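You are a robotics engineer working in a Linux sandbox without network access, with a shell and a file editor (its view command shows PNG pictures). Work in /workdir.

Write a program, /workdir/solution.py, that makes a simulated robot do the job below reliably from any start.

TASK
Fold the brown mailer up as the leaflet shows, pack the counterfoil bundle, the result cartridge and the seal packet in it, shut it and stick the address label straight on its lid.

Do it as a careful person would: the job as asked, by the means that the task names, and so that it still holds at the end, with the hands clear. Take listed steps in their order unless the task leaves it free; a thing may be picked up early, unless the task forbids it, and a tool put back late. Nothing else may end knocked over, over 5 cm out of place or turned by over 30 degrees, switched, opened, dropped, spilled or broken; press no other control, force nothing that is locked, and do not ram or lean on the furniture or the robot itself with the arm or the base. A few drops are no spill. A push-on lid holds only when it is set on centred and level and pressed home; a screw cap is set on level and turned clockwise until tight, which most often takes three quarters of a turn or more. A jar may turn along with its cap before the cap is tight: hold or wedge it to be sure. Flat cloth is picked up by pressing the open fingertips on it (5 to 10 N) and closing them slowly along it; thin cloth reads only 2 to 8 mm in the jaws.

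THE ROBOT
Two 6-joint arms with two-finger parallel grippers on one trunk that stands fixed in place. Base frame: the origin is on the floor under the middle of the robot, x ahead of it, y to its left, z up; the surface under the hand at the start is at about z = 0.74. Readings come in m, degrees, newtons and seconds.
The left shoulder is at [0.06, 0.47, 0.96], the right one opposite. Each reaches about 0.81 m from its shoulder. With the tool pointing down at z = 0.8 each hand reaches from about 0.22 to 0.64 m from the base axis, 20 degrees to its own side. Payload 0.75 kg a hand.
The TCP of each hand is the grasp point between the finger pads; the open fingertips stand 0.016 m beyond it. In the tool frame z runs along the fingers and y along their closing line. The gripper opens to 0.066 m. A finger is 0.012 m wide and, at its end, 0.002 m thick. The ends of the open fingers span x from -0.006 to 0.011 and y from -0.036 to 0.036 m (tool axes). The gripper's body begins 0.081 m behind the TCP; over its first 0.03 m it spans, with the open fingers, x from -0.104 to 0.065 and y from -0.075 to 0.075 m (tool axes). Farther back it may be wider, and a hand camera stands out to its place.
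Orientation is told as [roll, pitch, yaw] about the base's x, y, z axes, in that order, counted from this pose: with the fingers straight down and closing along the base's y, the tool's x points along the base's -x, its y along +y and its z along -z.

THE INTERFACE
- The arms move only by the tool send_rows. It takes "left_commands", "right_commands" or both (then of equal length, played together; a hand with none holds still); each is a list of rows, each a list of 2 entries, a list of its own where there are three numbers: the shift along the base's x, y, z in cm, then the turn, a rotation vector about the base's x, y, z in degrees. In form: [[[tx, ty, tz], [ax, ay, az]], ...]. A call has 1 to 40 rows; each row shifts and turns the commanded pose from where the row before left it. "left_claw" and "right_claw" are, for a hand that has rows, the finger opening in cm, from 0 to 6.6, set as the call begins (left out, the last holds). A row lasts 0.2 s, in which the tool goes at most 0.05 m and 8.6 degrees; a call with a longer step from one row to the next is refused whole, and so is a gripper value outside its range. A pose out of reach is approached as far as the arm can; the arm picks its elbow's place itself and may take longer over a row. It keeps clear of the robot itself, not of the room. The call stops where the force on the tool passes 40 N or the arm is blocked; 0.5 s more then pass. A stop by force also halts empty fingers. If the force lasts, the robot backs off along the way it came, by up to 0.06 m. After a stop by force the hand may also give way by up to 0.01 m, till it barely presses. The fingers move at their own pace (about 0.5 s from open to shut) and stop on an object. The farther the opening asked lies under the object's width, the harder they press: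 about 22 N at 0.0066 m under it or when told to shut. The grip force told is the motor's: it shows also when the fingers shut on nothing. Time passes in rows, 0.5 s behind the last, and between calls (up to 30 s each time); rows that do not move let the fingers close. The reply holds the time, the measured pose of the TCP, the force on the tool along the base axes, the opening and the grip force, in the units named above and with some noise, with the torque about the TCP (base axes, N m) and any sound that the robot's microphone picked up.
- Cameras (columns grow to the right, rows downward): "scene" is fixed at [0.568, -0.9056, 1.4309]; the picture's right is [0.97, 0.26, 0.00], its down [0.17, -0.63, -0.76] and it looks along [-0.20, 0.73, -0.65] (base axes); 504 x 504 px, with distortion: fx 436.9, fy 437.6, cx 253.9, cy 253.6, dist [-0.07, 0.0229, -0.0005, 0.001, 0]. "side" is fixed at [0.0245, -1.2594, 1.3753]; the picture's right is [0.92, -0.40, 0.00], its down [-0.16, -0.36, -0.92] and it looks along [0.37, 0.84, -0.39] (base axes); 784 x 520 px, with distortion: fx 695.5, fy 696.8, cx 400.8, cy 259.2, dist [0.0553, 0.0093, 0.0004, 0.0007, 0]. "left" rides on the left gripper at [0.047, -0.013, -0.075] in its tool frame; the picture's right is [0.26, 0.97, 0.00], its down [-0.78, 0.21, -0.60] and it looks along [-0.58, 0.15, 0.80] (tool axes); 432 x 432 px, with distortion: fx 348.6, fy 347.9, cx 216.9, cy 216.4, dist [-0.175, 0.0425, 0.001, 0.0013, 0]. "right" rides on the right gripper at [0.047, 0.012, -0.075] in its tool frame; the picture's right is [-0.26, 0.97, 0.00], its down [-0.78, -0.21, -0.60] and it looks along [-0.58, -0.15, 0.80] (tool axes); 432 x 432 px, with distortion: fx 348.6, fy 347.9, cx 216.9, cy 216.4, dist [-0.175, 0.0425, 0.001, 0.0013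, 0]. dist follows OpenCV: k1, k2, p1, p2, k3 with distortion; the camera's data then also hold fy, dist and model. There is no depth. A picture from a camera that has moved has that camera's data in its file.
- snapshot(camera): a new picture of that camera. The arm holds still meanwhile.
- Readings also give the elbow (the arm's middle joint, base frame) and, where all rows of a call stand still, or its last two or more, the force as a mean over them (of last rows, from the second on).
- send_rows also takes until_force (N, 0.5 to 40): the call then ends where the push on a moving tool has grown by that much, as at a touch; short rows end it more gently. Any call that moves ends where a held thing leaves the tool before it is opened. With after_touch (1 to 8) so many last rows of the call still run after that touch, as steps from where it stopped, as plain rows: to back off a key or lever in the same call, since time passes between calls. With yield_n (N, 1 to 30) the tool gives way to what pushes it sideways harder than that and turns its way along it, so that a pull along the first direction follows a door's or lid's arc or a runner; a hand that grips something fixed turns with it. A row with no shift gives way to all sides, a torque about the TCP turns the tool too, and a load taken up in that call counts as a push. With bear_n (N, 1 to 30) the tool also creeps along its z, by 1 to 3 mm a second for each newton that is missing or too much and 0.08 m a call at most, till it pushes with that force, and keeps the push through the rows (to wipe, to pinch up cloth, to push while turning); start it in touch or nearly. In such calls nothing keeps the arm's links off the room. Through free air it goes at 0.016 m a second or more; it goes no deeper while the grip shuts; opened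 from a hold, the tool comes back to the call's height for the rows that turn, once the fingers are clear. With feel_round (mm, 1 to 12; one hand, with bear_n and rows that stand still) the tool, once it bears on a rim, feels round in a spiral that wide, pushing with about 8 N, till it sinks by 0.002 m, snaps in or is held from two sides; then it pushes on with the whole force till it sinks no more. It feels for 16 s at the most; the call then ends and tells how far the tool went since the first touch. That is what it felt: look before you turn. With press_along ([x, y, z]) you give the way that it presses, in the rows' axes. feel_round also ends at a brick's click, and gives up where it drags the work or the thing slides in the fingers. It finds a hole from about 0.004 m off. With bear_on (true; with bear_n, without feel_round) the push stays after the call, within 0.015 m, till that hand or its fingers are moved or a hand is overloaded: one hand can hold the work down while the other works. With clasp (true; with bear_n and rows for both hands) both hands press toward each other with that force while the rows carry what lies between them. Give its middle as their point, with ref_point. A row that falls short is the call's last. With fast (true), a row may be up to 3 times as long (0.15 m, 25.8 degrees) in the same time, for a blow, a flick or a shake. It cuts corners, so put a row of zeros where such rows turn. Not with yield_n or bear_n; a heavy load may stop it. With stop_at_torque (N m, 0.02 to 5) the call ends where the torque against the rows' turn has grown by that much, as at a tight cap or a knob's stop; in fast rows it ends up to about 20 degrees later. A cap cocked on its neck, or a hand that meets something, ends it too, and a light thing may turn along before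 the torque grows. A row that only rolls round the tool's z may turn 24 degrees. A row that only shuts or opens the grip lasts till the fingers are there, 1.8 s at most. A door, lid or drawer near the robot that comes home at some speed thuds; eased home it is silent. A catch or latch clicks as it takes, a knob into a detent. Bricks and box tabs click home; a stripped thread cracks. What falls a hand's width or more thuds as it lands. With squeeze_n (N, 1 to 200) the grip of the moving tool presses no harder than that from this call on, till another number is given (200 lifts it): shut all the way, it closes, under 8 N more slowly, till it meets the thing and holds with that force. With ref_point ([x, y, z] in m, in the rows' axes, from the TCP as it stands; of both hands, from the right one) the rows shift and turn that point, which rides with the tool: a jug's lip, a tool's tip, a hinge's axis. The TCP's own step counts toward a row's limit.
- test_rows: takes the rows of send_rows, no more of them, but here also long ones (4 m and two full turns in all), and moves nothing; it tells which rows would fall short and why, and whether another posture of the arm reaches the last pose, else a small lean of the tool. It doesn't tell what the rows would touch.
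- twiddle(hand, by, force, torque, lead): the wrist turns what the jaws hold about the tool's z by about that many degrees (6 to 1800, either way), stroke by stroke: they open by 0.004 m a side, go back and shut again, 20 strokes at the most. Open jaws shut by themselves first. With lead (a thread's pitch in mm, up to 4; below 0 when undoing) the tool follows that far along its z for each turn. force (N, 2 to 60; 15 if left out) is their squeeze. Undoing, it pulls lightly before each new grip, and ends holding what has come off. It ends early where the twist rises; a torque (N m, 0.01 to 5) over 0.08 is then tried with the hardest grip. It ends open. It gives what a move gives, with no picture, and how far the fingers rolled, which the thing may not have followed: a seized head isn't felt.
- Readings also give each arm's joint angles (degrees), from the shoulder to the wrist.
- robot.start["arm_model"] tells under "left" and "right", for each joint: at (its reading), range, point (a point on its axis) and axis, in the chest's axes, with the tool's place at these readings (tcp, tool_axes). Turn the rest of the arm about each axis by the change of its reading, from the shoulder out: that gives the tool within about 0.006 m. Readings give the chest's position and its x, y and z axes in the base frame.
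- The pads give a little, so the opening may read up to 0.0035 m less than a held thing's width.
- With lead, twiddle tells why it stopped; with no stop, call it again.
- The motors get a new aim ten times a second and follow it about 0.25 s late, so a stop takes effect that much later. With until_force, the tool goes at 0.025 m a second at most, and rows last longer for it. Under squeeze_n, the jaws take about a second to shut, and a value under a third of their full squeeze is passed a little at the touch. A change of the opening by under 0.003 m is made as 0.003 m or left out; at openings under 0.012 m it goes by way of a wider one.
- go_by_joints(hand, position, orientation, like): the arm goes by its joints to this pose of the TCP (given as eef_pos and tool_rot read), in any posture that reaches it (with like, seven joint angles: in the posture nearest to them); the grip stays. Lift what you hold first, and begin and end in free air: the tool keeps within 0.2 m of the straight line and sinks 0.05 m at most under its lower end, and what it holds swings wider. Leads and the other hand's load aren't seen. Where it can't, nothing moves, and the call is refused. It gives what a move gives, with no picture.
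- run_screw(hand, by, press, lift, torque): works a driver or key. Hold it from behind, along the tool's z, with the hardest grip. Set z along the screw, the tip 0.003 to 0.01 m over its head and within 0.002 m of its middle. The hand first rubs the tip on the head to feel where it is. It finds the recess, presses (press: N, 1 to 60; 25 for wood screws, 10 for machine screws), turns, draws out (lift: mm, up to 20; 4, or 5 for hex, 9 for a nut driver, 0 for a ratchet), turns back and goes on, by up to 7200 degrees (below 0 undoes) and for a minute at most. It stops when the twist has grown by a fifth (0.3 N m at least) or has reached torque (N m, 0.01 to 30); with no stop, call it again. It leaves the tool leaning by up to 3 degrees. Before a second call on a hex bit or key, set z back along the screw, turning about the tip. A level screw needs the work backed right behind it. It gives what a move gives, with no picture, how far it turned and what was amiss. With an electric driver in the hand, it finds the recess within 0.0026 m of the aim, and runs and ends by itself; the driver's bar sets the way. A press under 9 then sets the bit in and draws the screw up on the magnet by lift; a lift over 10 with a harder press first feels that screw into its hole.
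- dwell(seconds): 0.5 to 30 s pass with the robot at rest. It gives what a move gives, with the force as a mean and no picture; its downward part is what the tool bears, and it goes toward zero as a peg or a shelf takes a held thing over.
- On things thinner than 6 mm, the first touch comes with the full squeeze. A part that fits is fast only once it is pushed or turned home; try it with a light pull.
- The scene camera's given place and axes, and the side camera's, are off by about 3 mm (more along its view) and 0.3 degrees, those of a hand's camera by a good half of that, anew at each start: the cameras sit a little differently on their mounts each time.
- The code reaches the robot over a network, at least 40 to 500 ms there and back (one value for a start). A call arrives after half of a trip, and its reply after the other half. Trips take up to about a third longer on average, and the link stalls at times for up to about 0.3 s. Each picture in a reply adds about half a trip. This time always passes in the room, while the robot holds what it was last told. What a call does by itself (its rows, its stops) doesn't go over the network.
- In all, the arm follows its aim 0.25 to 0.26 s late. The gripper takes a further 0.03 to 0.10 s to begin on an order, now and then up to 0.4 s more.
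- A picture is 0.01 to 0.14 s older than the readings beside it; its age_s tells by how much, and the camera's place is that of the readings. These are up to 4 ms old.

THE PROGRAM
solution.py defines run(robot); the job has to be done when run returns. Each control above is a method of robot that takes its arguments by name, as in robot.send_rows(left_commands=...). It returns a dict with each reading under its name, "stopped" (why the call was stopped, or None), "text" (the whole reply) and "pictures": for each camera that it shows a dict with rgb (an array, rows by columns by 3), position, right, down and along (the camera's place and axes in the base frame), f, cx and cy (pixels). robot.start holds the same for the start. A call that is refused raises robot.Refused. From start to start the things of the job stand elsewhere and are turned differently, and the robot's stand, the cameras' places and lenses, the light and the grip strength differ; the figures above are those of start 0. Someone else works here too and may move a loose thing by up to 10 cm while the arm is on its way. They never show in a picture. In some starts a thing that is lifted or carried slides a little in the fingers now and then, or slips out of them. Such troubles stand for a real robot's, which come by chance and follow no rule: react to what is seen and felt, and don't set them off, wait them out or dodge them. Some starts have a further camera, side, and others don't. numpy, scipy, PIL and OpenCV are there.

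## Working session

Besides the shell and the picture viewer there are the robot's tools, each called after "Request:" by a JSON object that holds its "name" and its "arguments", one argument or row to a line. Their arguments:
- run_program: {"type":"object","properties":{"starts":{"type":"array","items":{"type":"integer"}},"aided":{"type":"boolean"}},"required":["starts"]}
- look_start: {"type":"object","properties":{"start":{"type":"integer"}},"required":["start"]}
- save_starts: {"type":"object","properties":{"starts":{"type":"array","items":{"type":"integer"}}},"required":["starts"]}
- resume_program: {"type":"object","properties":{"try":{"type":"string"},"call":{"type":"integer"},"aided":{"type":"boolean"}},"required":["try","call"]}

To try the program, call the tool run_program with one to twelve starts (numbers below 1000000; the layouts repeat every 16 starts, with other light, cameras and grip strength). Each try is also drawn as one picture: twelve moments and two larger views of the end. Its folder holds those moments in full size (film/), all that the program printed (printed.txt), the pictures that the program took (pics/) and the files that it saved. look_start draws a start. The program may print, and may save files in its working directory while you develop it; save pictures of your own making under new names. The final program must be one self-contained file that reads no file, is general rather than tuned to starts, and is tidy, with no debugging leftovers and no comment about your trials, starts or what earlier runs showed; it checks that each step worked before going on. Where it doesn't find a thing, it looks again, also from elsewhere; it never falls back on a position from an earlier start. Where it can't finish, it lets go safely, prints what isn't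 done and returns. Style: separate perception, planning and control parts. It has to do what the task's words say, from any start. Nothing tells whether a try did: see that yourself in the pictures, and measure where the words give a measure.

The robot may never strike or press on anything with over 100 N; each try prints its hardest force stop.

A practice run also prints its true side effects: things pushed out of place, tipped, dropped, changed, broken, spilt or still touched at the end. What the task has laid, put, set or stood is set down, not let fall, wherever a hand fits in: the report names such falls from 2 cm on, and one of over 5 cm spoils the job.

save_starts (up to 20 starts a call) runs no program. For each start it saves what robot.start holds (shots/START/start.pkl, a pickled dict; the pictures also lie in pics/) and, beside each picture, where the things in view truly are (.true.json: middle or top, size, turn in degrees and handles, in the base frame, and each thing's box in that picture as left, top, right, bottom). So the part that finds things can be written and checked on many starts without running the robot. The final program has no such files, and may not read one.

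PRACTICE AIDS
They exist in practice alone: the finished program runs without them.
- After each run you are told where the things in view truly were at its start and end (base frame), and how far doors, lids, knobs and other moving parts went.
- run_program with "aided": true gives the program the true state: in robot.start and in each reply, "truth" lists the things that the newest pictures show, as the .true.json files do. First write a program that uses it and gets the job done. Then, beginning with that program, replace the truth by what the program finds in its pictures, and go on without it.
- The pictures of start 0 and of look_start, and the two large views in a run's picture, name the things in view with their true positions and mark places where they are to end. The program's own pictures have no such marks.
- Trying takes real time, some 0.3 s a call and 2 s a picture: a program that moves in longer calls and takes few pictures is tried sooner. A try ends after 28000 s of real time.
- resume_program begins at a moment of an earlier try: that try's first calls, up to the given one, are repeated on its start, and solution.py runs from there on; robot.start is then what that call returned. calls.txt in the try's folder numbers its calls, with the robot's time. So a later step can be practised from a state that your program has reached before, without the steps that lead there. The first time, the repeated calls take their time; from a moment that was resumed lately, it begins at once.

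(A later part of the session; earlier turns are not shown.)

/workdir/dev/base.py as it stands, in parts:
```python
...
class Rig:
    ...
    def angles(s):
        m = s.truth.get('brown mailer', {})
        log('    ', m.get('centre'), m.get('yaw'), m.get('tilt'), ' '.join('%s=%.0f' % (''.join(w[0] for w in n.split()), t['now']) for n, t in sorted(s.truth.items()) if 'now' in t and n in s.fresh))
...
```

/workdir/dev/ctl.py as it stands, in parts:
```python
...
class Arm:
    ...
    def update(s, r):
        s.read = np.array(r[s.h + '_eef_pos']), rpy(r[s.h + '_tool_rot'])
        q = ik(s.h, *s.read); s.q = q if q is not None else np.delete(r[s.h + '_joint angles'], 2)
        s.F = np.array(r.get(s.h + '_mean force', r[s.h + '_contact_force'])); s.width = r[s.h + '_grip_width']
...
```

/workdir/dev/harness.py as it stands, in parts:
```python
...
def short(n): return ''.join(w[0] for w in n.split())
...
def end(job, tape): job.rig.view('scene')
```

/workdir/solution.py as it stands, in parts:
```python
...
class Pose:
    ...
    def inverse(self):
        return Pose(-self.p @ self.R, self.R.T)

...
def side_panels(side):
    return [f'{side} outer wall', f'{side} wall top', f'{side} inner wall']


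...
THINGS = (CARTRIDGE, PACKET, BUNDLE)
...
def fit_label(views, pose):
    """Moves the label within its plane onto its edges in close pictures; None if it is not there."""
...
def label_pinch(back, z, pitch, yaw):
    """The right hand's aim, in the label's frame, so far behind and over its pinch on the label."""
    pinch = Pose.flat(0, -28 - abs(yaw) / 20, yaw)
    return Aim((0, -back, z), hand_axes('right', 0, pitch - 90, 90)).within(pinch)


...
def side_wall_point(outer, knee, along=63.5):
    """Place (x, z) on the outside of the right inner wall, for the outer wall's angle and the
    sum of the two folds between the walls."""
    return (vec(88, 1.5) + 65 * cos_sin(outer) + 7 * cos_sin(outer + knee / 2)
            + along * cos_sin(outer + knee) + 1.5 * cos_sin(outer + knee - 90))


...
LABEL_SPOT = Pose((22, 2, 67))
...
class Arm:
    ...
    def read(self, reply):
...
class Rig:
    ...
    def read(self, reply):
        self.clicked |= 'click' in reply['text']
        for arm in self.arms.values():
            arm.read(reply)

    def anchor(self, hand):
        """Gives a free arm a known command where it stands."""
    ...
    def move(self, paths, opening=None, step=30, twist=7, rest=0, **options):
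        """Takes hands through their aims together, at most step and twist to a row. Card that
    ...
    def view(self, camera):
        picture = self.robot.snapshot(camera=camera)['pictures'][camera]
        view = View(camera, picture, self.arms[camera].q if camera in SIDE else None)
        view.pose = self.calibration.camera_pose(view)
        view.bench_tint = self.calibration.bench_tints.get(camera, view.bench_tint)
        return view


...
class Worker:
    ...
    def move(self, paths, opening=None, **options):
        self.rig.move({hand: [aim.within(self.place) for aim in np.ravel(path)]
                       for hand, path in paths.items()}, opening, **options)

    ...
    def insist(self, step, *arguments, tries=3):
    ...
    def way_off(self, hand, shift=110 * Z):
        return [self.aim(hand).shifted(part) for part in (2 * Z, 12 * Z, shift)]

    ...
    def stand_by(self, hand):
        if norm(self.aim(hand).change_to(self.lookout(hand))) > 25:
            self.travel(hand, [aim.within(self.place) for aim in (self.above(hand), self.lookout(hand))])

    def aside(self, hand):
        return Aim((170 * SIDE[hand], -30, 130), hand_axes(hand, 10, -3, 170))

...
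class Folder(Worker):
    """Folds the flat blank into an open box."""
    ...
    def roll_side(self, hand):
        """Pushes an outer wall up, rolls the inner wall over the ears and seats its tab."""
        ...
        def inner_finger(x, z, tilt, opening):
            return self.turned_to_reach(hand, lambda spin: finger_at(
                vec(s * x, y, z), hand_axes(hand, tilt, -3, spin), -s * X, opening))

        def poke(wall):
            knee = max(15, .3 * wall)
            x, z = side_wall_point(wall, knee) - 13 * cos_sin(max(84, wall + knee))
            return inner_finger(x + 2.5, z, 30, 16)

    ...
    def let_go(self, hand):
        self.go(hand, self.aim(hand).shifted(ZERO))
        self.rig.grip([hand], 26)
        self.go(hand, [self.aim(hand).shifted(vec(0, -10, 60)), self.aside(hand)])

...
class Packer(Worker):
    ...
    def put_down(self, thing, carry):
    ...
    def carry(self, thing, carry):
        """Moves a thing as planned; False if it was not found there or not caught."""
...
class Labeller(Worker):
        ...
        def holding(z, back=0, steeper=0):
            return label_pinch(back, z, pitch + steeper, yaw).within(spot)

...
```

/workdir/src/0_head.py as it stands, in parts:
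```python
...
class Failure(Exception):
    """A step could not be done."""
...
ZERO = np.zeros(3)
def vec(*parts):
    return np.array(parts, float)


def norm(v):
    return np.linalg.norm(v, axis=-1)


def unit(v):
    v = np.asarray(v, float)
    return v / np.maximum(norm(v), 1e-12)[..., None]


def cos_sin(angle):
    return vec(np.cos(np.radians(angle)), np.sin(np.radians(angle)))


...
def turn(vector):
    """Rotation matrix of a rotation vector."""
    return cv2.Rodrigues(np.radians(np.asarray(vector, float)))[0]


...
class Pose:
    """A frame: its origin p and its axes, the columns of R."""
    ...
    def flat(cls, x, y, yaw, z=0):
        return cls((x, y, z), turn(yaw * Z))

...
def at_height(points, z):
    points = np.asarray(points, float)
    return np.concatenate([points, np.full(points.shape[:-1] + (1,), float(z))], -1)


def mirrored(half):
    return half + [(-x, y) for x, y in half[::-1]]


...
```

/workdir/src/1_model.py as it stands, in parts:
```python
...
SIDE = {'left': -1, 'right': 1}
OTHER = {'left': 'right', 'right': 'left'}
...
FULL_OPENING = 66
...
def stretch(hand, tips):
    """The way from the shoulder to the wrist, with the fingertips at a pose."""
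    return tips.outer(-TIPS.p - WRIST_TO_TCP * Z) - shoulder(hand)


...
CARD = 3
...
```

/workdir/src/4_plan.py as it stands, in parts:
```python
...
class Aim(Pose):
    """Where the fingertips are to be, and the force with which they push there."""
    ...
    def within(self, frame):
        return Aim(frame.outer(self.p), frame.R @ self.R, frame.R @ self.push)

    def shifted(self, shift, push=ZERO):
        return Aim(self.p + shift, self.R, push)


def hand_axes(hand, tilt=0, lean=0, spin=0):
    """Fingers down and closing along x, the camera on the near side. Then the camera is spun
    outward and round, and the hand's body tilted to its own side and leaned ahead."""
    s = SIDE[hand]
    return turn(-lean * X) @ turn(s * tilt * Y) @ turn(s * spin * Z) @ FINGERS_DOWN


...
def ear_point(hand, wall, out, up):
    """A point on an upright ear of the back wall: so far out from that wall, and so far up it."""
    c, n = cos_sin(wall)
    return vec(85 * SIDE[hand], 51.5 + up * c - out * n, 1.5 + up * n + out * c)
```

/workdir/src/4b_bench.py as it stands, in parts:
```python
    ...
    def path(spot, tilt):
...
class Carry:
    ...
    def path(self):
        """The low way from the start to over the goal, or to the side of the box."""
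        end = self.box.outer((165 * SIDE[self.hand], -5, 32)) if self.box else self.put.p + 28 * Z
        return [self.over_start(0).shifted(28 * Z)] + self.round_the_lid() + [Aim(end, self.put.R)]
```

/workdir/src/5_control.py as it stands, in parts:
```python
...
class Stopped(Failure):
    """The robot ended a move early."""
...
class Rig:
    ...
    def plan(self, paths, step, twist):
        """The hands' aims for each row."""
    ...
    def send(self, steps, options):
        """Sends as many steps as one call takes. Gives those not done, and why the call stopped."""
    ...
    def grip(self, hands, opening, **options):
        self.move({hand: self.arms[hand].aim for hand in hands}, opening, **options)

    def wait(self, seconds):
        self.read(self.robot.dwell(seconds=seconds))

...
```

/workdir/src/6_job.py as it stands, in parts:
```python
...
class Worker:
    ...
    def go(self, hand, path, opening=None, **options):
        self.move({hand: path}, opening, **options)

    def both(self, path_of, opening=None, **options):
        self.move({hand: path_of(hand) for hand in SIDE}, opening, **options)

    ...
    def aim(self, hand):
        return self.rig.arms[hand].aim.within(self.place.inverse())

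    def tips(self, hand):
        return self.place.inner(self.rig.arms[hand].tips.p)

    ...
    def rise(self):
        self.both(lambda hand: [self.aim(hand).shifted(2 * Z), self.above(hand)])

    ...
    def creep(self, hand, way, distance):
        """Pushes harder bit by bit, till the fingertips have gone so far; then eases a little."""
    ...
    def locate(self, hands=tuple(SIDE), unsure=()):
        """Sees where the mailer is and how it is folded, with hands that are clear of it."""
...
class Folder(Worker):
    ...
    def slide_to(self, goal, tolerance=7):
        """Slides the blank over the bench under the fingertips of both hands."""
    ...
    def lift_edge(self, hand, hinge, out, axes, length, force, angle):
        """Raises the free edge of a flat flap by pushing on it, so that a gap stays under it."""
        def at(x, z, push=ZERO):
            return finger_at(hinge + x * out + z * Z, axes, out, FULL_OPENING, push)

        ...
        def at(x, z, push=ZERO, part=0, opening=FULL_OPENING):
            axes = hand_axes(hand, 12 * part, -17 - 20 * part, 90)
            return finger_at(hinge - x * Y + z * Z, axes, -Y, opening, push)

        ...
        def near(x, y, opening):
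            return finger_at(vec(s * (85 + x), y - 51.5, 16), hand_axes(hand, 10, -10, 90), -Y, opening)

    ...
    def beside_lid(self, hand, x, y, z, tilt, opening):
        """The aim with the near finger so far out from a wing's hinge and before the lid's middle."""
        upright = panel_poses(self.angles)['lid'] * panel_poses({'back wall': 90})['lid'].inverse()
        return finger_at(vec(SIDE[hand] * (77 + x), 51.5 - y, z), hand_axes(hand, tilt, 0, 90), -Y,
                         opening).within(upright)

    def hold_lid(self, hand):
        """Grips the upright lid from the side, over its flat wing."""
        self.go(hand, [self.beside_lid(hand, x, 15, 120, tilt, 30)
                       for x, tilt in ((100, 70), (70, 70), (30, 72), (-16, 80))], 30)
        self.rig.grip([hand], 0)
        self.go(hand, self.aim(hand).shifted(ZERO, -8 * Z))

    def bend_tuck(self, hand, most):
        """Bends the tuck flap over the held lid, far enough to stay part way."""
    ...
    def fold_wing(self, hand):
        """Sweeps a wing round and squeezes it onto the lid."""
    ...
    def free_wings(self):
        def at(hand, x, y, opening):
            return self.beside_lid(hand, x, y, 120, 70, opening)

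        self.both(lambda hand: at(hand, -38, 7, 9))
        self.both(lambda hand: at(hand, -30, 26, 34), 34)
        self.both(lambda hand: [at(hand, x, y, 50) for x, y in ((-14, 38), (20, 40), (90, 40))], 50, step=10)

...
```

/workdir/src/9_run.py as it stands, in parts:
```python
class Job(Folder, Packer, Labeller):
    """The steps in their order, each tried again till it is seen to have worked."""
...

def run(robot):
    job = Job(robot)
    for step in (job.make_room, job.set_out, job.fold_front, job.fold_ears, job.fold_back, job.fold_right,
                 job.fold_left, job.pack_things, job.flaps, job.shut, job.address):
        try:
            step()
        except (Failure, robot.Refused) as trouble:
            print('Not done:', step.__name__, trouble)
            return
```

View /workdir/tmp/a.png

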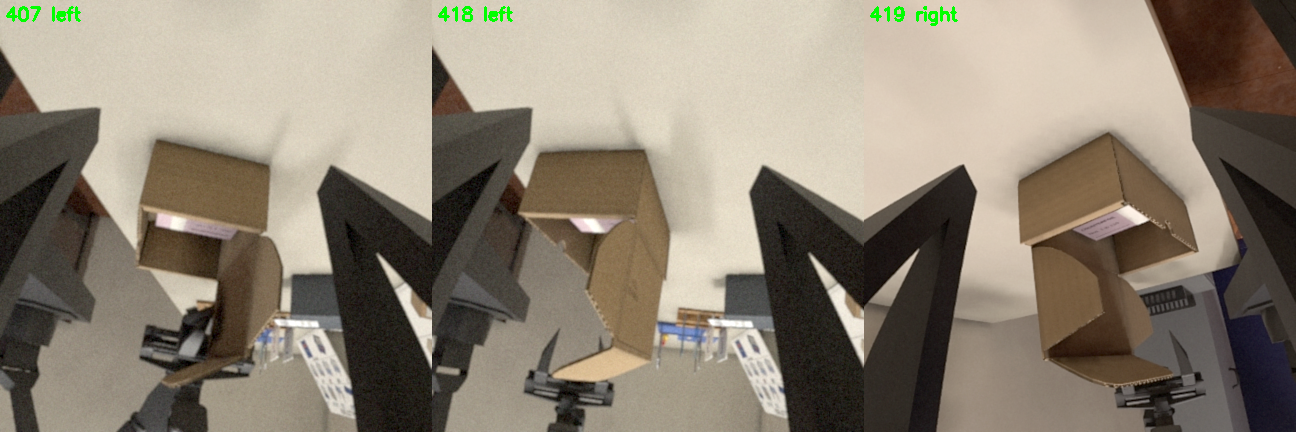

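```bash
cd /workdir && cat > dev/grip.py <<'E'
import sys,pickle,glob
f=open(glob.glob('/workdir/runs/%s*'%sys.argv[1])[0]+'/tape.pkl','rb'); t=0
try:
    while 1:
        n,r=pickle.load(f)
        if 'left_grip_width' not in r: continue
        if int(sys.argv[2])<=n<=int(sys.argv[3]): print(n,'dt%.1f'%(r['time']-t),*['%s w%.1f f%.1f'%(h[0],1000*r[h+'_grip_width'],r[h+'_grasp_force']) for h in ('left','right')],end='; ')
        t=r['time']
except EOFError: print()
E
python3 dev/grip.py 072_start27 388 415; python3 dev/grip.py 072_start21 430 447; python3 dev/grip.py 072_start26 364 380; grep -n -e squeeze runs/072_start27/calls.txt | cut -c1-40,200-260 | tail -3;  sed -n 400,404p runs/072_start27/calls.txt | cut -c1-200; ./lg 072_start21 440 447 | cut -c1-100
```

```text
388 dt4.4 l w30.0 f0.2 r w66.0 f0.1; 389 dt1.3 l w1.8 f29.2 r w66.0 f0.0; 390 dt1.3 l w1.8 f28.6 r w66.0 f0.0; 391 dt1.3 l w1.8 f29.4 r w66.0 f0.1; 393 dt4.9 l w1.8 f28.5 r w66.0 f0.1; 394 dt4.6 l w2.1 f28.9 r w66.0 f0.1; 395 dt6.3 l w1.8 f28.9 r w66.0 f0.1; 396 dt1.9 l w1.8 f29.5 r w66.0 f0.0; 398 dt3.6 l w1.8 f28.5 r w45.3 f0.0; 399 dt5.7 l w1.8 f29.0 r w45.3 f0.3; 400 dt1.1 l w1.8 f28.8 r w35.7 f0.5; 401 dt1.6 l w1.8 f29.7 r w14.1 f1.6; 402 dt1.3 l w1.8 f28.7 r w10.5 f2.1; 403 dt1.3 l w1.8 f28.9 r w10.5 f1.7; 404 dt1.8 l w30.0 f0.1 r w7.2 f5.2; 405 dt1.8 l w30.0 f0.1 r w7.2 f4.9; 406 dt2.5 l w66.0 f0.1 r w7.2 f5.0; 408 dt3.6 l w45.9 f0.2 r w7.2 f5.4; 409 dt5.8 l w45.6 f0.1 r w13.2 f4.3; 410 dt1.1 l w21.6 f0.1 r w12.9 f2.8; 411 dt1.5 l w0.0 f22.0 r w12.0 f1.2; 412 dt1.3 l w0.0 f22.3 r w12.0 f0.9; 413 dt1.9 l w0.0 f22.6 r w12.0 f1.0; 414 dt1.4 l w0.0 f22.6 r w12.3 f1.7; 415 dt1.6 l w33.9 f0.0 r w34.5 f0.0; 
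431 dt3.4 l w1.9 f32.7 r w45.1 f0.1; 432 dt5.4 l w1.9 f32.7 r w45.1 f0.2; 433 dt0.8 l w1.9 f33.3 r w35.5 f0.4; 434 dt1.2 l w1.9 f33.1 r w18.1 f0.1; 435 dt1.0 l w1.9 f33.0 r w7.8 f6.8; 436 dt1.0 l w1.9 f32.9 r w7.8 f6.3; 437 dt1.4 l w30.0 f0.2 r w7.8 f6.4; 438 dt1.4 l w30.0 f0.1 r w7.8 f6.3; 439 dt2.2 l w65.9 f0.1 r w7.8 f6.0; 441 dt2.6 l w45.9 f0.1 r w7.8 f6.5; 442 dt5.5 l w45.9 f0.4 r w7.8 f6.2; 443 dt1.3 l w21.8 f0.7 r w7.4 f6.8; 444 dt1.2 l w5.9 f32.4 r w7.8 f6.3; 445 dt1.0 l w5.9 f33.2 r w7.8 f6.7; 446 dt1.6 l w5.9 f33.1 r w7.8 f7.4; 447 dt1.0 l w5.9 f32.8 r w7.8 f7.3; 
364 dt2.8 l w1.9 f22.2 r w45.6 f0.1; 365 dt5.4 l w1.9 f22.2 r w45.9 f0.6; 366 dt1.4 l w1.9 f22.4 r w21.9 f0.4; 367 dt1.1 l w1.9 f22.0 r w6.2 f22.0; 368 dt1.0 l w1.9 f21.9 r w6.2 f22.0; 369 dt1.1 l w1.9 f21.9 r w6.2 f22.0; 370 dt1.8 l w30.0 f0.1 r w6.2 f21.4; 371 dt1.5 l w30.0 f0.1 r w6.2 f22.3; 372 dt2.2 l w65.9 f0.1 r w6.2 f22.5; 374 dt2.8 l w45.9 f0.0 r w6.2 f22.0; 375 dt5.4 l w46.2 f0.0 r w6.2 f21.6; 376 dt1.3 l w22.4 f0.8 r w6.2 f21.9; 377 dt1.2 l w6.7 f22.0 r w6.2 f21.4; 378 dt1.0 l w6.7 f22.8 r w6.2 f21.9; 379 dt1.6 l w6.7 f21.6 r w6.2 f21.8; 380 dt1.1 l w6.7 f21.9 r w6.2 f21.7; 
400 920.8 s send_rows
401 922.4 s send_rows
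402 923.7 s send_rows
403 925.0 s send_rows
404 926.8 s send_rows
440  SEE ag0.80 err -0.5,0.4,-0.3 bw~91 l~-1 rlw~172
442 fold_wing |L -53,42,115 e-3,-3,-5 F-5,-5,2 w46 | llw=129
443 fold_wing |L -47,45,115 e-3,1,-5 F-4,-5,2 w22 | llw=152 box=-1,387,1
444 fold_wing |L -46,50,115 e-6,2,-5 F-8,-6,4 w6 | llw=172 box=1,388,2
447 free_wings |L -46,51,115 e-4,2,-5 F-3,-1,2 w6 |R 42,51,114 e6,3,-6 F5,-4,1 w8 | box=3,388,2
```

```bash
cd /workdir && W=110 ./st 072_start27 fold_right pack_things | grep -v roll_side | sed -n 1,45p | cut -c1-110; python3 dev/grip.py 072_start27 250 320 | tr ';' '\n' | awk '{print $1,$7,$8}' | tr '\n' ';'
```

```text
== fold_right at call 255
267 seat_tab |R 76,-9,23 e-2,0,1 F4,-4,2 w30 | rwt=98 t98.5 d33.1
268 seat_tab |R 74,-8,12 e-1,0,2 F2,-2,3 w35 | t98.2 d33.7
269 seat_tab |R 86,-8,13 e1,2,3 F-7,5,-1 w8 | riw=111 rwt=69 bw=91 box=-7,379,-1 t69.1 d6.5
270 seat_tab |R 86,-9,15 e0,0,0 F-6,3,-5 w15 | riw=107 t69.6 d10.5
271 seat_tab |R 84,-9,10 e0,-1,-3 F-4,1,5 w11 | box=-6,377,-1 t69.6 d9.0
272 seat_tab |R 86,-9,9 e1,-1,-4 F-5,2,8 w9 | riw=110 t69.8 d6.6
273 seat_tab |R 86,-9,9 e1,-1,-4 F-1,1,9 w9 | t70.3 d6.5
274 seat_tab |R 86,-9,8 e1,-1,-5 F-5,1,10 w9 | t70.5 d6.5
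275 seat_tab |R 86,-9,8 e1,-1,-5 F-4,1,10 w9 | t70.5 d6.5
276 seat_tab |R 86,-9,8 e1,-1,-5 F-5,4,10 w9 | t70.5 d6.5
277 seat_tab |R 86,-9,8 e1,-1,-5 F-4,1,14 w8 | rwt=71 t70.8 d6.4
278 seat_tab |R 86,-10,7 e1,-2,-6 F-4,3,4 w9 | riw=108 t71.9 d6.5
279 seat_tab |R 88,-12,3 e2,-4,-4 F0,0,4 w16 | rwt=73 t72.6 d7.6
280 seat_tab |R 85,-17,86 e-1,-1,2 F-6,4,-3 w20 | riw=106 t73.2 d7.7
281 seat_tab |R 84,-18,84 e0,-2,0 F5,-4,1 w0 | t73.7 d7.6
282 seat_tab |R 85,-18,68 e1,-2,0 F3,-1,17 w0 | riw=93 rwt=86 t86.3 d7.8
   !! ['heard: click']
283 seat_tab |R 86,-29,106 e2,-3,-2 F-1,0,-3 w0 | t86.8 d7.7
== fold_left at call 283
286  SEE ag0.80 err -0.7,0.9,-0.4 bw~91 row~90 rwt~94 riw~86
291 let_go |L -83,20,45 e-3,-5,-1 F-4,-2,0 w2 | rwt=88
292 let_go |L -82,22,47 e-2,-4,0 F0,-1,-3 w26 | low=26
295  SEE ag0.84 err 3.4,0.4,0.5 bw~89
307 seat_tab |L -75,-11,23 e0,0,1 F-4,-3,2 w29 | t99.0 d34.2
308 seat_tab |L -73,-11,11 e0,0,1 F-6,-4,4 w33 | t98.6 d33.1
309 seat_tab |L -85,-10,11 e-4,4,1 F6,6,-4 w8 | liw=111 lwt=69 box=-2,382,-2 t68.9 d6.5
310 seat_tab |L -84,-13,16 e0,1,1 F6,5,-4 w14 | liw=107 t69.6 d10.5
311 seat_tab |L -85,-16,8 e-2,-2,-5 F-2,-2,2 w8 | liw=100 lwt=80 box=-4,382,-2 t80.3 d6.4
   !! ['heard: click', 'stopped in row 5 (left hand): the held thing left the tool; the commanded pose is now 
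312 seat_tab |L -85,-16,9 e-1,-3,-4 F1,1,-3 w9 |R 86,21,47 e5,3,-1 F-6,5,5 w9 | t80.3 d6.6
313 seat_tab |L -86,-15,3 e-1,-2,-4 F0,-1,2 w16 | box=-4,380,-2 t80.4 d7.7
314 seat_tab |L -83,-20,83 e1,-2,-1 F6,5,-2 w20 | box=-4,378,-2 t80.4 d7.7
315 seat_tab |L -84,-21,81 e-1,-3,-3 F-5,-6,0 w0 | t80.4 d7.7
316 seat_tab |L -83,-21,68 e1,-3,0 F-1,-2,19 w0 | liw=85 lwt=94 t94.2 d7.7
317 seat_tab |L -84,-30,107 e0,-1,-1 F5,5,-2 w0 | lfe=89 t94.2 d7.8
320 let_go |R 86,21,46 e3,-2,-2 F0,1,-2 w26 | box=-5,376,-2
== pack_things at call 321
250 w65.7 f0.0;251 w65.7 f0.1;252 w65.7 f0.0;253 w65.7 f0.1;254 w65.7 f0.1;256 w15.6 f0.1;257 w15.6 f0.0;258 w15.6 f0.0;259 w35.4 f0.2;260 w45.3 f0.1;261 w56.1 f0.1;262 w56.1 f0.1;263 w52.2 f0.0;264 w42.3 f0.5;265 w33.0 f5.2;266 w26.7 f0.7;267 w30.0 f0.4;268 w35.1 f0.6;269 w8.1 f29.3;270 w14.7 f1.4;271 w11.4 f2.6;272 w9.0 f5.5;273 w9.0 f6.4;274 w9.0 f8.2;275 w8.7 f11.2;276 w8.7 f14.4;277 w8.4 f17.0;278 w9.0 f4.8;279 w15.9 f0.1;280 w20.1 f0.1;281 w0.0 f22.6;282 w0.0 f22.8;283 w0.0 f22.3;284 w0.0 f22.0;285 w66.0 f0.1;287 w66.0 f0.1;288 w27.9 f0.1;289 w8.7 f29.0;290 w8.7 f29.3;291 w8.7 f28.9;292 w8.7 f29.6;293 w8.7 f28.4;294 w8.7 f28.8;296 w8.7 f28.8;297 w8.7 f29.3;298 w8.7 f29.0;299 w8.7 f29.1;300 w8.7 f29.0;301 w8.7 f28.7;302 w8.7 f29.0;303 w8.7 f29.0;304 w8.7 f29.3;305 w8.7 f29.0;306 w8.7 f28.4;307 w8.7 f29.0;308 w8.7 f28.9;309 w8.7 f28.4;310 w8.7 f29.6;311 w8.7 f28.9;312 w9.3 f5.1;313 w9.3 f5.0;314 w9.6 f3.3;315 w9.6 f2.8;316 w9.6 f3.2;317 w9.6 f3.3;318 w9.6 f3.2;319 w9.6 f2.7;320 w26.4 f0.1;  ;
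```

```bash
cd /workdir && ./ed 5 <<'E'
            steps, stop = self.send(steps, options)
=====
            steps, stop = self.send(steps, options)
            options.pop('squeeze_n', None)
#####
            goals = {hand: path[min(k, len(path) - 1)] for hand, path in paths.items()}
=====
            goals = {hand: eased(hand, path[min(k, len(path) - 1)]) for hand, path in paths.items()}
#####
            raise Failure(f'the {self.hand} hand cannot reach {tips.p.round()}')
=====
            raise Stopped(f'the {self.hand} hand cannot reach {tips.p.round()}')
#####
    """The robot ended a move early."""
=====
    """A move could not be made to its end."""
#####
norm(out) - 594)
=====
norm(out) + 2 - FULL_STRETCH)
E
./ed 1 <<'E'
FOREARM, WRIST_TO_TCP = 300, 199.7
=====
FOREARM, WRIST_TO_TCP, FULL_STRETCH = 300, 199.7, 596
E
./ed 4_ <<'E'
def looking_at(hand, point, axes, distance):
=====
def in_reach(hand, aims, frame=Pose(ZERO), spare=0):
    """The first of these aims, given in a frame, that the arm reaches with some length to spare."""
    return min(aims, key=lambda aim: max(FULL_STRETCH - spare, norm(stretch(hand, aim.within(frame)))))


def eased(hand, aim):
    """An aim with the hand's body tilted a little toward the shoulder, if the arm is too short."""
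    axis = unit(np.cross(aim.R[:, 2], stretch(hand, aim)))
    return in_reach(hand, (Aim(aim.p, turn(angle * axis) @ aim.R, aim.push) for angle in range(13)))


def looking_at(hand, point, axes, distance):
E
./ed 4b <<'E'
SLIDE_SPOTS = at_height(mirrored([(0, 165), (95, 165), (110, 85), (150, 15), (108, -82), (45, -95)]), 0)
LID_SPOTS = at_height(mirrored([(68, 0)]), 63)
=====
Drag = namedtuple('Drag', 'spots height tilts')     # where and how a hand may press to slide the mailer
ON_BLANK = Drag([(0, 165), (95, 165), (110, 85), (150, 15), (108, -82), (45, -95)], 0, (10, 22, 36, 45))
ON_RIM = Drag([(83, 0)], 70, (55, 62))
ON_LID = Drag([(68, 0)], 63, (10, 22, 36, 45))
#####
def best_drag(arm, spots, start, goal):
=====
def best_drag(arm, drag, start, goal):
#####
    spots = spots @ turn((start.yaw + twist / 2) * Z).T
    return path(*min(product(spots[SIDE[arm.hand] * spots[:, 0] > 50], (10, 22, 36, 45)), key=cost))
=====
    spots = at_height(mirrored(drag.spots), drag.height) @ turn((start.yaw + twist / 2) * Z).T
    own_side = SIDE[arm.hand] * spots[:, 0]
    return path(*min(product(spots[own_side >= min(50, own_side.max())], drag.tilts), key=cost))
E
./ed 6 <<'E'
    def in_reach(self, hand, aims):
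.....
    def above(self, hand, height=125):
=====
    def above(self, hand, height=125):
#####
            return self.in_reach(hand, (
.....
        def low(hand, wall, lean, force=0):
=====
            aims = (Aim(ear_point(hand, wall, out, up) + SIDE[hand] * out * cos_sin(tilt)[1] * X,
                        hand_axes(hand, tilt, lean, 180), -force * Z) for tilt in range(20))
            return in_reach(hand, aims, self.place, spare=10)

        def low(hand, wall, lean, force=0):
#####
            return looking_at(hand, vec(75 * SIDE[hand], 10, 60), hand_axes(hand, 28, 0, spin), 300)
=====
            look = looking_at(hand, vec(75 * SIDE[hand], 10, 60), hand_axes(hand, 28, 0, spin), 300)
            return look.within(Pose.flat(0, 0, np.clip(self.place.yaw, -15, 15) - self.place.yaw))
#####
        """Slides the blank over the bench under the fingertips of both hands."""
=====
        """Slides the mailer over the bench under the fingertips of both hands."""
#####
            spots = LID_SPOTS if self.locked else SLIDE_SPOTS
            paths = {hand: best_drag(arm, spots, self.place, goal)
=====
            drag = ON_LID if self.lid_angle > LID_DOWN else ON_RIM if self.locked else ON_BLANK
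            paths = {hand: best_drag(arm, drag, self.place, goal)
#####
'the blank does not slide to the work place'
=====
'the mailer does not slide to the work place'
#####
GENTLE_GRIP = 12
=====
GENTLE_GRIP = 12
LID_DOWN = 68
#####
            if self.angles['front wall'] < 7:
.....
        self.go(hand, [at(90, 100), at(76, 20), at(74, 1)], FULL_OPENING)
=====
            self.locate([hand], ['front wall'])
            if self.angles['front wall'] > 7:
                break
            self.lift_edge(hand, hinge, -Y, hand_axes(hand, 0, -16, 90), 65, 23, 30)
        else:
            return False
        self.go(hand, [at(90, 100), at(76, 20), at(74, 1)], FULL_OPENING)
#####
        self.hold_base(OTHER[hand], 20, 58, 60, 20)
=====
        self.slide_to(self.plan.front_place, 12)
        self.hold_base(OTHER[hand], 20, 58, 60, 20)
#####
        hand = 'left' if self.place.p[0] > -30 else 'right'
=====
        hand = 'left' if self.plan.front_place.p[0] > -30 else 'right'
#####
        """Pins the base to the bench with one hand, the other standing by."""
        self.rise()
        self.locate()
=====
        """Pins the base to the bench with one hand, the other standing by."""
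#####
        self.hold_base(OTHER[hand], 30, 45)
        self.go(hand, [near(44, -38, 60)
=====
        self.keep_in_place()
        self.hold_base(OTHER[hand], 30, 45)
        self.go(hand, [near(44, -38, 60)
#####
        self.hold_base(OTHER[hand], 70,
=====
        self.keep_in_place()
        self.hold_base(OTHER[hand], 70,
#####
            self.hold_base(OTHER[hand], 30, 45)
        self.lift_edge
=====
            self.keep_in_place()
            self.hold_base(OTHER[hand], 30, 45)
        self.lift_edge
#####
    def hold_base(self, hand, x, y, opening=50, tilt=15):
=====
    def keep_in_place(self):
        """Lets go and looks at the mailer; slides it back if it has strayed."""
        self.slide_to(self.plan.work_place, 30)

    def layers(self, hand):
        """How many thicknesses of card the shut fingers hold."""
        return int((self.rig.arms[hand].opening + 2) / CARD)

    def hold_base(self, hand, x, y, opening=50, tilt=15):
#####
        caught = self.rig.arms[hand].opening > 4
=====
        caught = self.layers(hand) >= 2
#####
        self.rise()
        self.locate()
        self.both(lambda hand: Aim((140
=====
        self.keep_in_place()
        self.both(lambda hand: Aim((140
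#####
        self.rig.grip(SIDE, 0)
=====
        self.rig.grip(SIDE, 0)
        if not all(map(self.layers, SIDE)):
            raise Stopped('a back ear was missed')
#####
        self.angles['back wall'] = 82
.....
    def turned_to_reach
=====
        self.angles['back wall'] = 82
        for unsure in (['back wall'], (), (), (), (), ()):
            self.locate(['right'], unsure)
            if abs(87 - self.angles['back wall']) < 1.7:
                return True
            self.creep('left', vec(0, -.35, -1), .8 * (87 - self.angles['back wall']))
            self.angles['back wall'] = 87
        raise Failure('the back wall does not come upright')

    def turned_to_reach
#####
        self.rig.grip([hand], 0)
        self.go(hand, self.aim(hand).shifted(ZERO, -8 * Z))
=====
        self.rig.grip([hand], 0)
        if not self.layers(hand):
            raise Stopped('the lid was missed')
        self.go(hand, self.aim(hand).shifted(ZERO, -8 * Z))
#####
        self.go(hand, at(-38, 7, 9), 0, rest=2)
        self.go(hand, self.aim(hand).shifted(ZERO, -6 * Z))
=====
        self.go(hand, at(-38, 7, 9), 0, rest=2)
        self.go(hand, self.aim(hand).shifted(ZERO, -6 * Z))
        if self.layers(hand) not in (2, 3):
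            raise Stopped('a wing of the lid was missed')
        self.angles[f'{hand} lid wing'] = 172
#####
        second = OTHER[first]
.....
    def bear_on_wall
=====
        """Creases the tuck flap and both wings; one hand holds the lid while the other works."""
        second = OTHER[first]
        self.angles[f'{first} lid wing'] = min(100, self.angles[f'{first} lid wing'])
        self.keep_in_place()
        if self.angles[f'{first} lid wing'] > 50:
            self.fold_wing(first)
        else:
            self.hold_lid(second)
            for most in (106, 118, 130):
                self.locate([first], ['lid', 'tuck flap'])
                if self.angles['tuck flap'] > 45:
                    break
                self.bend_tuck(first, most)
                self.angles['tuck flap'] = 58
            self.fold_wing(first)
            self.go(second, self.aim(second).shifted(ZERO))
            self.rig.grip([second], 30)
            self.go(second, [self.beside_lid(second, x, 15, 120, 71, 30) for x in (30, 80)])
        self.locate([second], ['lid'])
        self.fold_wing(second)
        self.rig.wait(1)
        self.free_wings()
        self.angles.update({'left lid wing': 100, 'right lid wing': 100})
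        return True

    def bear_on_wall
#####
        self.locate(unsure=['lid'])
        self.bear_on_wall(OTHER[hand])
=====
        self.locate(unsure=['lid', 'tuck flap'])
        self.keep_in_place()
        self.bear_on_wall(OTHER[hand])
#####
        return down and self.lid_angle > 72
=====
        return down and self.lid_angle > LID_DOWN
E
./ed 8 <<'E'
            return self.in_reach('left', (Aim(z * Z, hand_axes('left', 25, lean, 0), -force * Z).within(far_end)
                                          for lean in range(10, -10, -1)))
=====
            return Aim(z * Z, hand_axes('left', 25, 10, 0), -force * Z).within(far_end)
E
grep -h 'SEE' runs/072*/log.txt | awk '{print $3}' | sort | uniq -c | head -8 | tr '\n' ' '; for s in 17 18 21 22 25 26; do ./st 072_start$s shut address | tail -2 | head -1; done; for s in 17 18 21 22 25 26 27 28; do echo $s $(for st in fold_ears fold_back fold_right fold_left pack_things flaps shut; do awk "/== $st/{exit} 1" runs/072_start$s/log.txt | grep -o 'box=[-0-9,]*' | tail -1; done); done
```

```text
      1 ag0.67       2 ag0.72       1 ag0.73       2 ag0.74       3 ag0.75       5 ag0.76      11 ag0.77      11 ag0.78 471  SEE ag0.80 err -0.7,0.7,-0.5 l~84 tf~88
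537  SEE ag0.76 err 1.2,2.3,-0.3 l~84 tf~86
479  SEE ag0.79 err 0.8,0.5,0.2 l~84 tf~90
471  SEE ag0.80 err -0.5,0.3,0.8 fw~89 bw~93 l~83 tf~91
522  SEE ag0.82 err 0.8,0.5,0.2 l~84 tf~90
412  SEE ag0.82 err -0.5,1.6,0.5 l~84 tf~90
17 box=0,375,0 box=-1,379,0 box=-1,377,1 box=-6,378,0 box=-4,381,0 box=-4,379,0 box=-8,383,0
18 box=-1,374,0 box=-1,380,-1 box=-1,394,1 box=-2,393,2 box=-1,392,2 box=-1,392,2 box=-5,398,0
21 box=0,375,0 box=-1,381,0 box=-3,386,2 box=-4,385,2 box=-5,384,2 box=-3,385,2 box=5,390,2
22 box=1,376,-1 box=-1,383,-2 box=0,379,-1 box=-5,378,-3 box=-6,382,-2 box=-6,382,-2 box=-8,384,-4
25 box=-1,374,0 box=-3,382,0 box=-2,388,3 box=-3,386,4 box=-2,390,4 box=-2,390,4 box=-2,397,3
26 box=1,375,0 box=1,379,-1 box=2,377,0 box=-3,377,0 box=1,381,0 box=-1,381,-1 box=-4,387,-1
27 box=0,374,0 box=-3,380,-1 box=-2,378,-1 box=-6,377,-1 box=-5,376,-2 box=-5,376,-2 box=5,359,20
28 box=-2,374,0 box=-2,382,0 box=-3,388,3 box=-3,388,4 box=1,394,4 box=-1,393,4 box=-1,393,4
```

```bash
cd /workdir && ./ed 6 <<'E'
    def withdraw(self):
.....
    @property
    def nearer_hand(self):
=====
    def withdraw(self, hands=tuple(SIDE)):
        """Lets go and lifts the hands clear, as far as they are free to move."""
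        for hand in hands:
            opening = min(FULL_OPENING, self.rig.arms[hand].opening + 14)
            with suppress(Failure):
                self.go(hand, self.aim(hand).shifted(ZERO), opening, squeeze_n=200)
        for hand in hands:
            aim = self.aim(hand)
            with suppress(Failure):
                if aim.p[2] < 135:
                    self.go(hand, aim.shifted(-(90 if aim.R[2, 2] > -.4 else 20) * aim.R[:, 2]), step=15)
        for hand in 2 * hands:
            with suppress(Failure):
                self.go(hand, self.above(hand), step=15)
                self.rig.anchor(hand)
                self.stand_by(hand)

    @property
    def nearer_hand(self):
#####
        """Pushes an outer wall up, rolls the inner wall over the ears and seats its tab."""
=====
        """Pushes an outer wall up and curls the inner wall over the ears."""
#####
        self.go(hand, [inner_finger(235, 130, 30, 16), inner_finger(235, 50, 30, 16), poke(20)], 16)
.....
    def seat_tab(self, hand):
=====
        sprung_back = self.angles[f'{hand} wall top'] + self.angles[f'{hand} inner wall'] > 70
        if sprung_back:
            self.go(hand, [inner_finger(x, z, 38, FULL_OPENING) for x, z in ((125, 170), (120, 85))], FULL_OPENING)
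            self.go(hand, [inner_finger(x, z, 38, FULL_OPENING) for x, z in ((90, 85), (38, 80))], step=8)
        else:
            self.go(hand, [inner_finger(235, 130, 30, 16), inner_finger(235, 50, 30, 16), poke(20)], 16)
            self.go(hand, [poke(wall) for wall in (30, 40, 50, 60, 70, 80, 88)], step=12)
            self.go(hand, inner_finger(*side_wall_point(89, 34, 24) + (2.5, 0), 30, 16), step=8)
        self.angles.update(zip(side_panels(hand), (50, 55, 45)))
        for knee, along, tilt, slack in CURLING[3 * sprung_back:]:
            x, z = side_wall_point(90, knee, along)
            opening = min(FULL_OPENING, (89.5 + slack - x) / cos_sin(tilt)[0])
            self.go(hand, inner_finger(x, z, tilt, opening), opening, step=6)

    def seat_tab(self, hand):
#####
        self.rig.clicked = False
        self.go(hand, astride(76, 22), 29, step=5)
=====
        self.go(hand, astride(76, 22), 29, step=5)
#####
        self.go(hand, self.way_off(hand, vec(0, -10, 40)))
.....
    def hold_wall(self, hand, y, z=48):
=====
        self.go(hand, self.way_off(hand, vec(0, -10, 40)) + [self.aside(hand)])

    def fold_side(self, hand):
        """Rolls a side in till its tab is heard to click home. The other hand keeps its hold."""
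        hold, self.rig.clicked = self.rig.arms[OTHER[hand]].aim, False
        for _ in range(4):
            try:
                self.roll_side(hand)
                self.seat_tab(hand)
                if self.rig.clicked:
                    self.angles.update(zip(side_panels(hand), (90, 94, 85.5)))
                    self.locked.update(side_panels(hand), [f'{hand} front ear', f'{hand} back ear'])
                    return
            except Stopped:
                self.rig.move({OTHER[hand]: hold})
                self.withdraw([hand])
            self.locate([hand], side_panels(hand))
        raise Failure(f'the tab of the {hand} side does not click home')

    def hold_wall(self, hand):
#####
        spot = Aim((84.5 * SIDE[hand], y, z), hand_axes(hand, 0, -27, 180))
        self.go(hand, [self.above(hand), spot
=====
        spot = Aim((84.5 * SIDE[hand], 20, 48), hand_axes(hand, 0, -27, 180))
        self.locate([hand])
        self.go(hand, [self.aside(hand), spot
#####
LID_DOWN = 68
=====
LID_DOWN = 68
CURLING = (     # the fold between a side's walls, the finger's place on the inner one, tilt, slack
    (55, 28, 30, 4), (70, 33, 30, 3), (90, 40, 30, 2), (105, 45, 26, 1),
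    (120, 47, 21, 0), (135, 47, 16, 0), (147, 46, 11, 0), (158, 45, 7, 0))
E
./ed 7 <<'E'
            self.put_down(thing, carry)
        self.release(thing, carry.hand)
=====
            try:
                self.put_down(thing, carry)
            except Stopped:
                self.lower(thing, carry.hand)
                raise
        self.release(thing, carry.hand)
#####
    def release(self, thing, hand):
=====
    def holds(self, hand, thing):
        return abs(self.rig.arms[hand].opening - thing.size[0]) < 7

    def lower(self, thing, hand):
        """Brings a thing that is still held straight down till it rests."""
        if self.holds(hand, thing):
            aim = self.aim(hand)
            self.go(hand, aim.shifted((4 - aim.p[2]) * Z), step=5, until_force=12)

    def release(self, thing, hand):
#####
        return abs(self.rig.arms[carry.hand].opening - thing.size[0]) < 7
=====
        return self.holds(carry.hand, thing)
E
./ed 8 <<'E'
        self.move({'left': looking_at('left', spot.p + 12 * Z, far_end.R @ hand_axes('left', 12, 0, 90), 260),
.....
        spot = LABEL_SPOT * (seen.inverse() * hanging)
=====
        for angles in ((12, 0, 90), (5, 0, 60), (20, 0, 110)):
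            self.move({'left': looking_at('left', spot.p + 12 * Z, far_end.R @ hand_axes('left', *angles), 260),
                       'right': holding(48)}, step=15, rest=2)
            hanging = self.rig.arms['right'].tips * label_pinch(0, 0, -5, yaw).inverse()
            if seen := fit_label([self.rig.view('left')], hanging):
                break
        else:
            return False
        spot = LABEL_SPOT * (seen.inverse() * hanging)
E
./ed 9 <<'E'
    def fold_back(self):
.....
def run(robot):
=====
    def fold_back(self):
        self.insist(self.raise_back)

    def fold_right(self):
        self.fold_side('right')

    def fold_left(self):
        self.hold_wall('right')
        self.let_go('left')
        self.locate(['left'])
        self.fold_side('left')
        self.let_go('right')

    def pack_things(self):
        for thing in THINGS:
            self.insist(self.pack, thing, tries=7)

    def flaps(self):
        self.insist(self.fold_lid_flaps, self.nearer_hand)

    def shut(self):
        self.insist(self.tuck_in, self.nearer_hand)
        self.insist(self.press_lid, self.nearer_hand)

    def address(self):
        self.insist(self.stick_label, tries=4)
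        self.insist(self.smooth_label, tries=2)

    def steps(self):
        return [(self.make_room, 'making room on the bench'),
                (self.set_out, 'laying out the blank'),
                (self.fold_front, 'raising the front wall'),
                (self.fold_ears, 'turning the ears in'),
                (self.fold_back, 'raising the back wall'),
                (self.fold_right, 'rolling the right side in'),
                (self.fold_left, 'rolling the left side in'),
                (self.pack_things, 'packing the three things'),
                (self.flaps, 'folding the flaps of the lid'),
                (self.shut, 'shutting the lid'),
                (self.address, 'sticking on the address label')]


def run(robot):
E
python3 - <<'E'
s=open('/workdir/src/9_run.py').read()
s=s[:s.index('def run(robot):')]+'''def run(robot):
    job = Job(robot)
    steps = job.steps()
    try:
        while steps:
            steps[0][0]()
            steps.pop(0)
        print('The mailer is folded, packed, shut and labelled.')
    except (Failure, robot.Refused) as trouble:
        print(f'Gave up because {trouble}. Not done:', ', '.join(name for _, name in steps))
    finally:
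        with suppress(robot.Refused):
            job.withdraw()
'''
open('/workdir/src/9_run.py','w').write(s)
E
cat > dev/x10.py <<'E'
_seat=Folder.seat_tab; N={}
def seat(job,hand):
    N[hand]=N.get(hand,0)+1
    if N[hand]>1: return _seat(job,hand)
    def astride(x,z): return Aim((SIDE[hand]*x,-10,z),hand_axes(hand,0,-3,180))
    job.go(hand,astride(76,22),29,step=5); job.go(hand,astride(73,10),35,step=5); job.go(hand,astride(80,10),0 if hand=='right' else 20,rest=2)
    if hand=='left':
        job.go(hand,astride(80,-30),step=5,until_force=8)
    job.go(hand,[astride(80,15),astride(85,60)],40); job.go(hand,[astride(100,110),job.aside(hand)],66)
Folder.seat_tab=seat
_tuck=Folder.tuck_in
def tuck(job,hand):
    N['t']=N.get('t',0)+1
    if N['t']==1: job.slide_to(Pose.flat(20,390,22),15)
    return _tuck(job,hand)
Folder.tuck_in=tuck
E
./ed dev/mock.py <<'E'
    if 'front wall' in s.names: s.angles['front wall']=max(10,s.angles['front wall'])
=====
    if 'front wall' in s.names and s.angles['front wall']<10: s.angles['front wall']+=5
E
./build x4 && ./mockall 7 0; ./build x4 x10; echo "run=practice(JOB,STAGES,'072_start26','fold_right')" >> solution.py; grep '== fold_right' runs/072_start26/log.txt
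```

```text
-- 1   platform send<peel_label 14 479 right
-- 7   platform send<peel_label 13 484 right
== fold_right at call 228
```

Request:
{"name": "resume_program", "arguments": {
  "try": "072_start26",
  "call": 228,
  "aided": true
}}

```text
start 26: the program ran to its end; ended at 918 s after 243 calls; force stops 0; side effects: returns box left roll is still touched; returns stubs does not stay where it was left; returns seals does not stay where it was left; picture: runs/073_start26/film.png
truly, at the start (base frame, m): brown mailer middle [0.316, -0.02, 0.741], turned -115.0 degrees; counterfoil bundle middle [0.254, 0.283, 0.748], turned 102.0 degrees; brown mailer inside top [0.32, -0.022, 0.743], turned -115.0 degrees; result cartridge middle [0.361, 0.35, 0.748], turned 107.0 degrees; seal packet middle [0.476, 0.249, 0.748], turned 10.0 degrees; address label middle [0.409, -0.392, 0.815], turned -93.0 degrees; brown mailer back wall middle [0.392, -0.056, 0.741], turned to -0.0 degrees (shut 90.0, open 0.0); brown mailer right back ear middle [0.346, -0.153, 0.741], turned to 0.0 degrees (shut 90.0, open 0.0); brown mailer right outer wall middle [0.265, -0.13, 0.741], turned to -0.0 degrees (shut 90.0, open 0.0); brown mailer left inner wall middle [0.397, 0.154, 0.741], turned to -0.0 degrees (shut 90.0, open 0.0); brown mailer lid middle [0.467, -0.09, 0.741], turned to -0.0 degrees (shut 90.0, open 0.0); brown mailer right wall top middle [0.25, -0.163, 0.741], turned to -0.0 degrees (shut 90.0, open 0.0); brown mailer right lid wing middle [0.424, -0.182, 0.741], turned to 0.0 degrees (shut 90.0, open 0.0); brown mailer front wall middle [0.24, 0.015, 0.741], turned to 0.0 degrees (shut 90.0, open 0.0); brown mailer left back ear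 middle [0.436, 0.043, 0.741], turned to 0.0 degrees (shut 90.0, open 0.0); brown mailer right front ear middle [0.196, -0.083, 0.741], turned to -0.0 degrees (shut 90.0, open 0.0)
truly, at the end (base frame, m): brown mailer middle [0.413, 0.102, 0.894], turned -124.0 degrees; counterfoil bundle middle [0.362, 0.076, 0.864], turned -101.0 degrees; brown mailer inside top [0.411, 0.101, 0.897], turned -124.0 degrees; result cartridge middle [0.395, 0.099, 0.871], turned -101.0 degrees; seal packet middle [0.375, 0.067, 0.854], turned -101.0 degrees; address label middle [0.409, -0.392, 0.815], turned -93.0 degrees; brown mailer left lid wing middle [0.347, 0.194, 0.974], turned to 99.6 degrees (shut 90.0, open 0.0); brown mailer left wall top middle [0.398, 0.194, 0.946], turned to 82.8 degrees (shut 90.0, open 0.0); brown mailer left inner wall middle [0.423, 0.177, 0.939], turned to 96.6 degrees (shut 90.0, open 0.0); brown mailer left outer wall middle [0.428, 0.181, 0.942], turned to 89.6 degrees (shut 90.0, open 0.0); brown mailer left back ear middle [0.425, 0.163, 0.965], turned to 89.4 degrees (shut 90.0, open 0.0); brown mailer left front ear middle [0.43, 0.193, 0.915], turned to 89.4 degrees (shut 90.0, open 0.0); brown mailer lid middle [0.308, 0.129, 0.959], turned to -0.3 degrees (shut 90.0, open 0.0); brown mailer tuck flap middle [0.252, 0.172, 0.953], turned to 51.2 degrees (shut 90.0, open 0.0); brown mailer back wall middle [0.38, 0.091, 0.944], turned to 89.7 degrees (shut 90.0, open 0.0); brown mailer front wall middle [0.39, 0.143, 0.855], turned to 89.5 degrees (shut 90.0, open 0.0)
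truly, parts that move: brown mailer back wall turns from 90 (shut) to 0 (open) degrees: -0 at the start, -0 to 91.2 on the way, 89.7 at the end; brown mailer right back ear turns from 90 (shut) to 0 (open) degrees: 0 at the start, 0 to 172 on the way, 89.4 at the end; brown mailer right outer wall turns from 90 (shut) to 0 (open) degrees: -0 at the start, -0 to 90.4 on the way, 89.6 at the end; brown mailer left inner wall turns from 90 (shut) to 0 (open) degrees: -0 at the start, -0 to 110.5 on the way, 96.6 at the end; brown mailer lid turns from 90 (shut) to 0 (open) degrees: -0 at the start, -1.4 to 3.2 on the way, -0.3 at the end; brown mailer right wall top turns from 90 (shut) to 0 (open) degrees: -0 at the start, -0.3 to 99.5 on the way, 90 at the end; brown mailer right lid wing turns from 90 (shut) to 0 (open) degrees: 0 at the start, -1.2 to 172 on the way, 103.3 at the end; brown mailer front wall turns from 90 (shut) to 0 (open) degrees: 0 at the start, 0 to 150 on the way, 89.5 at the end
```

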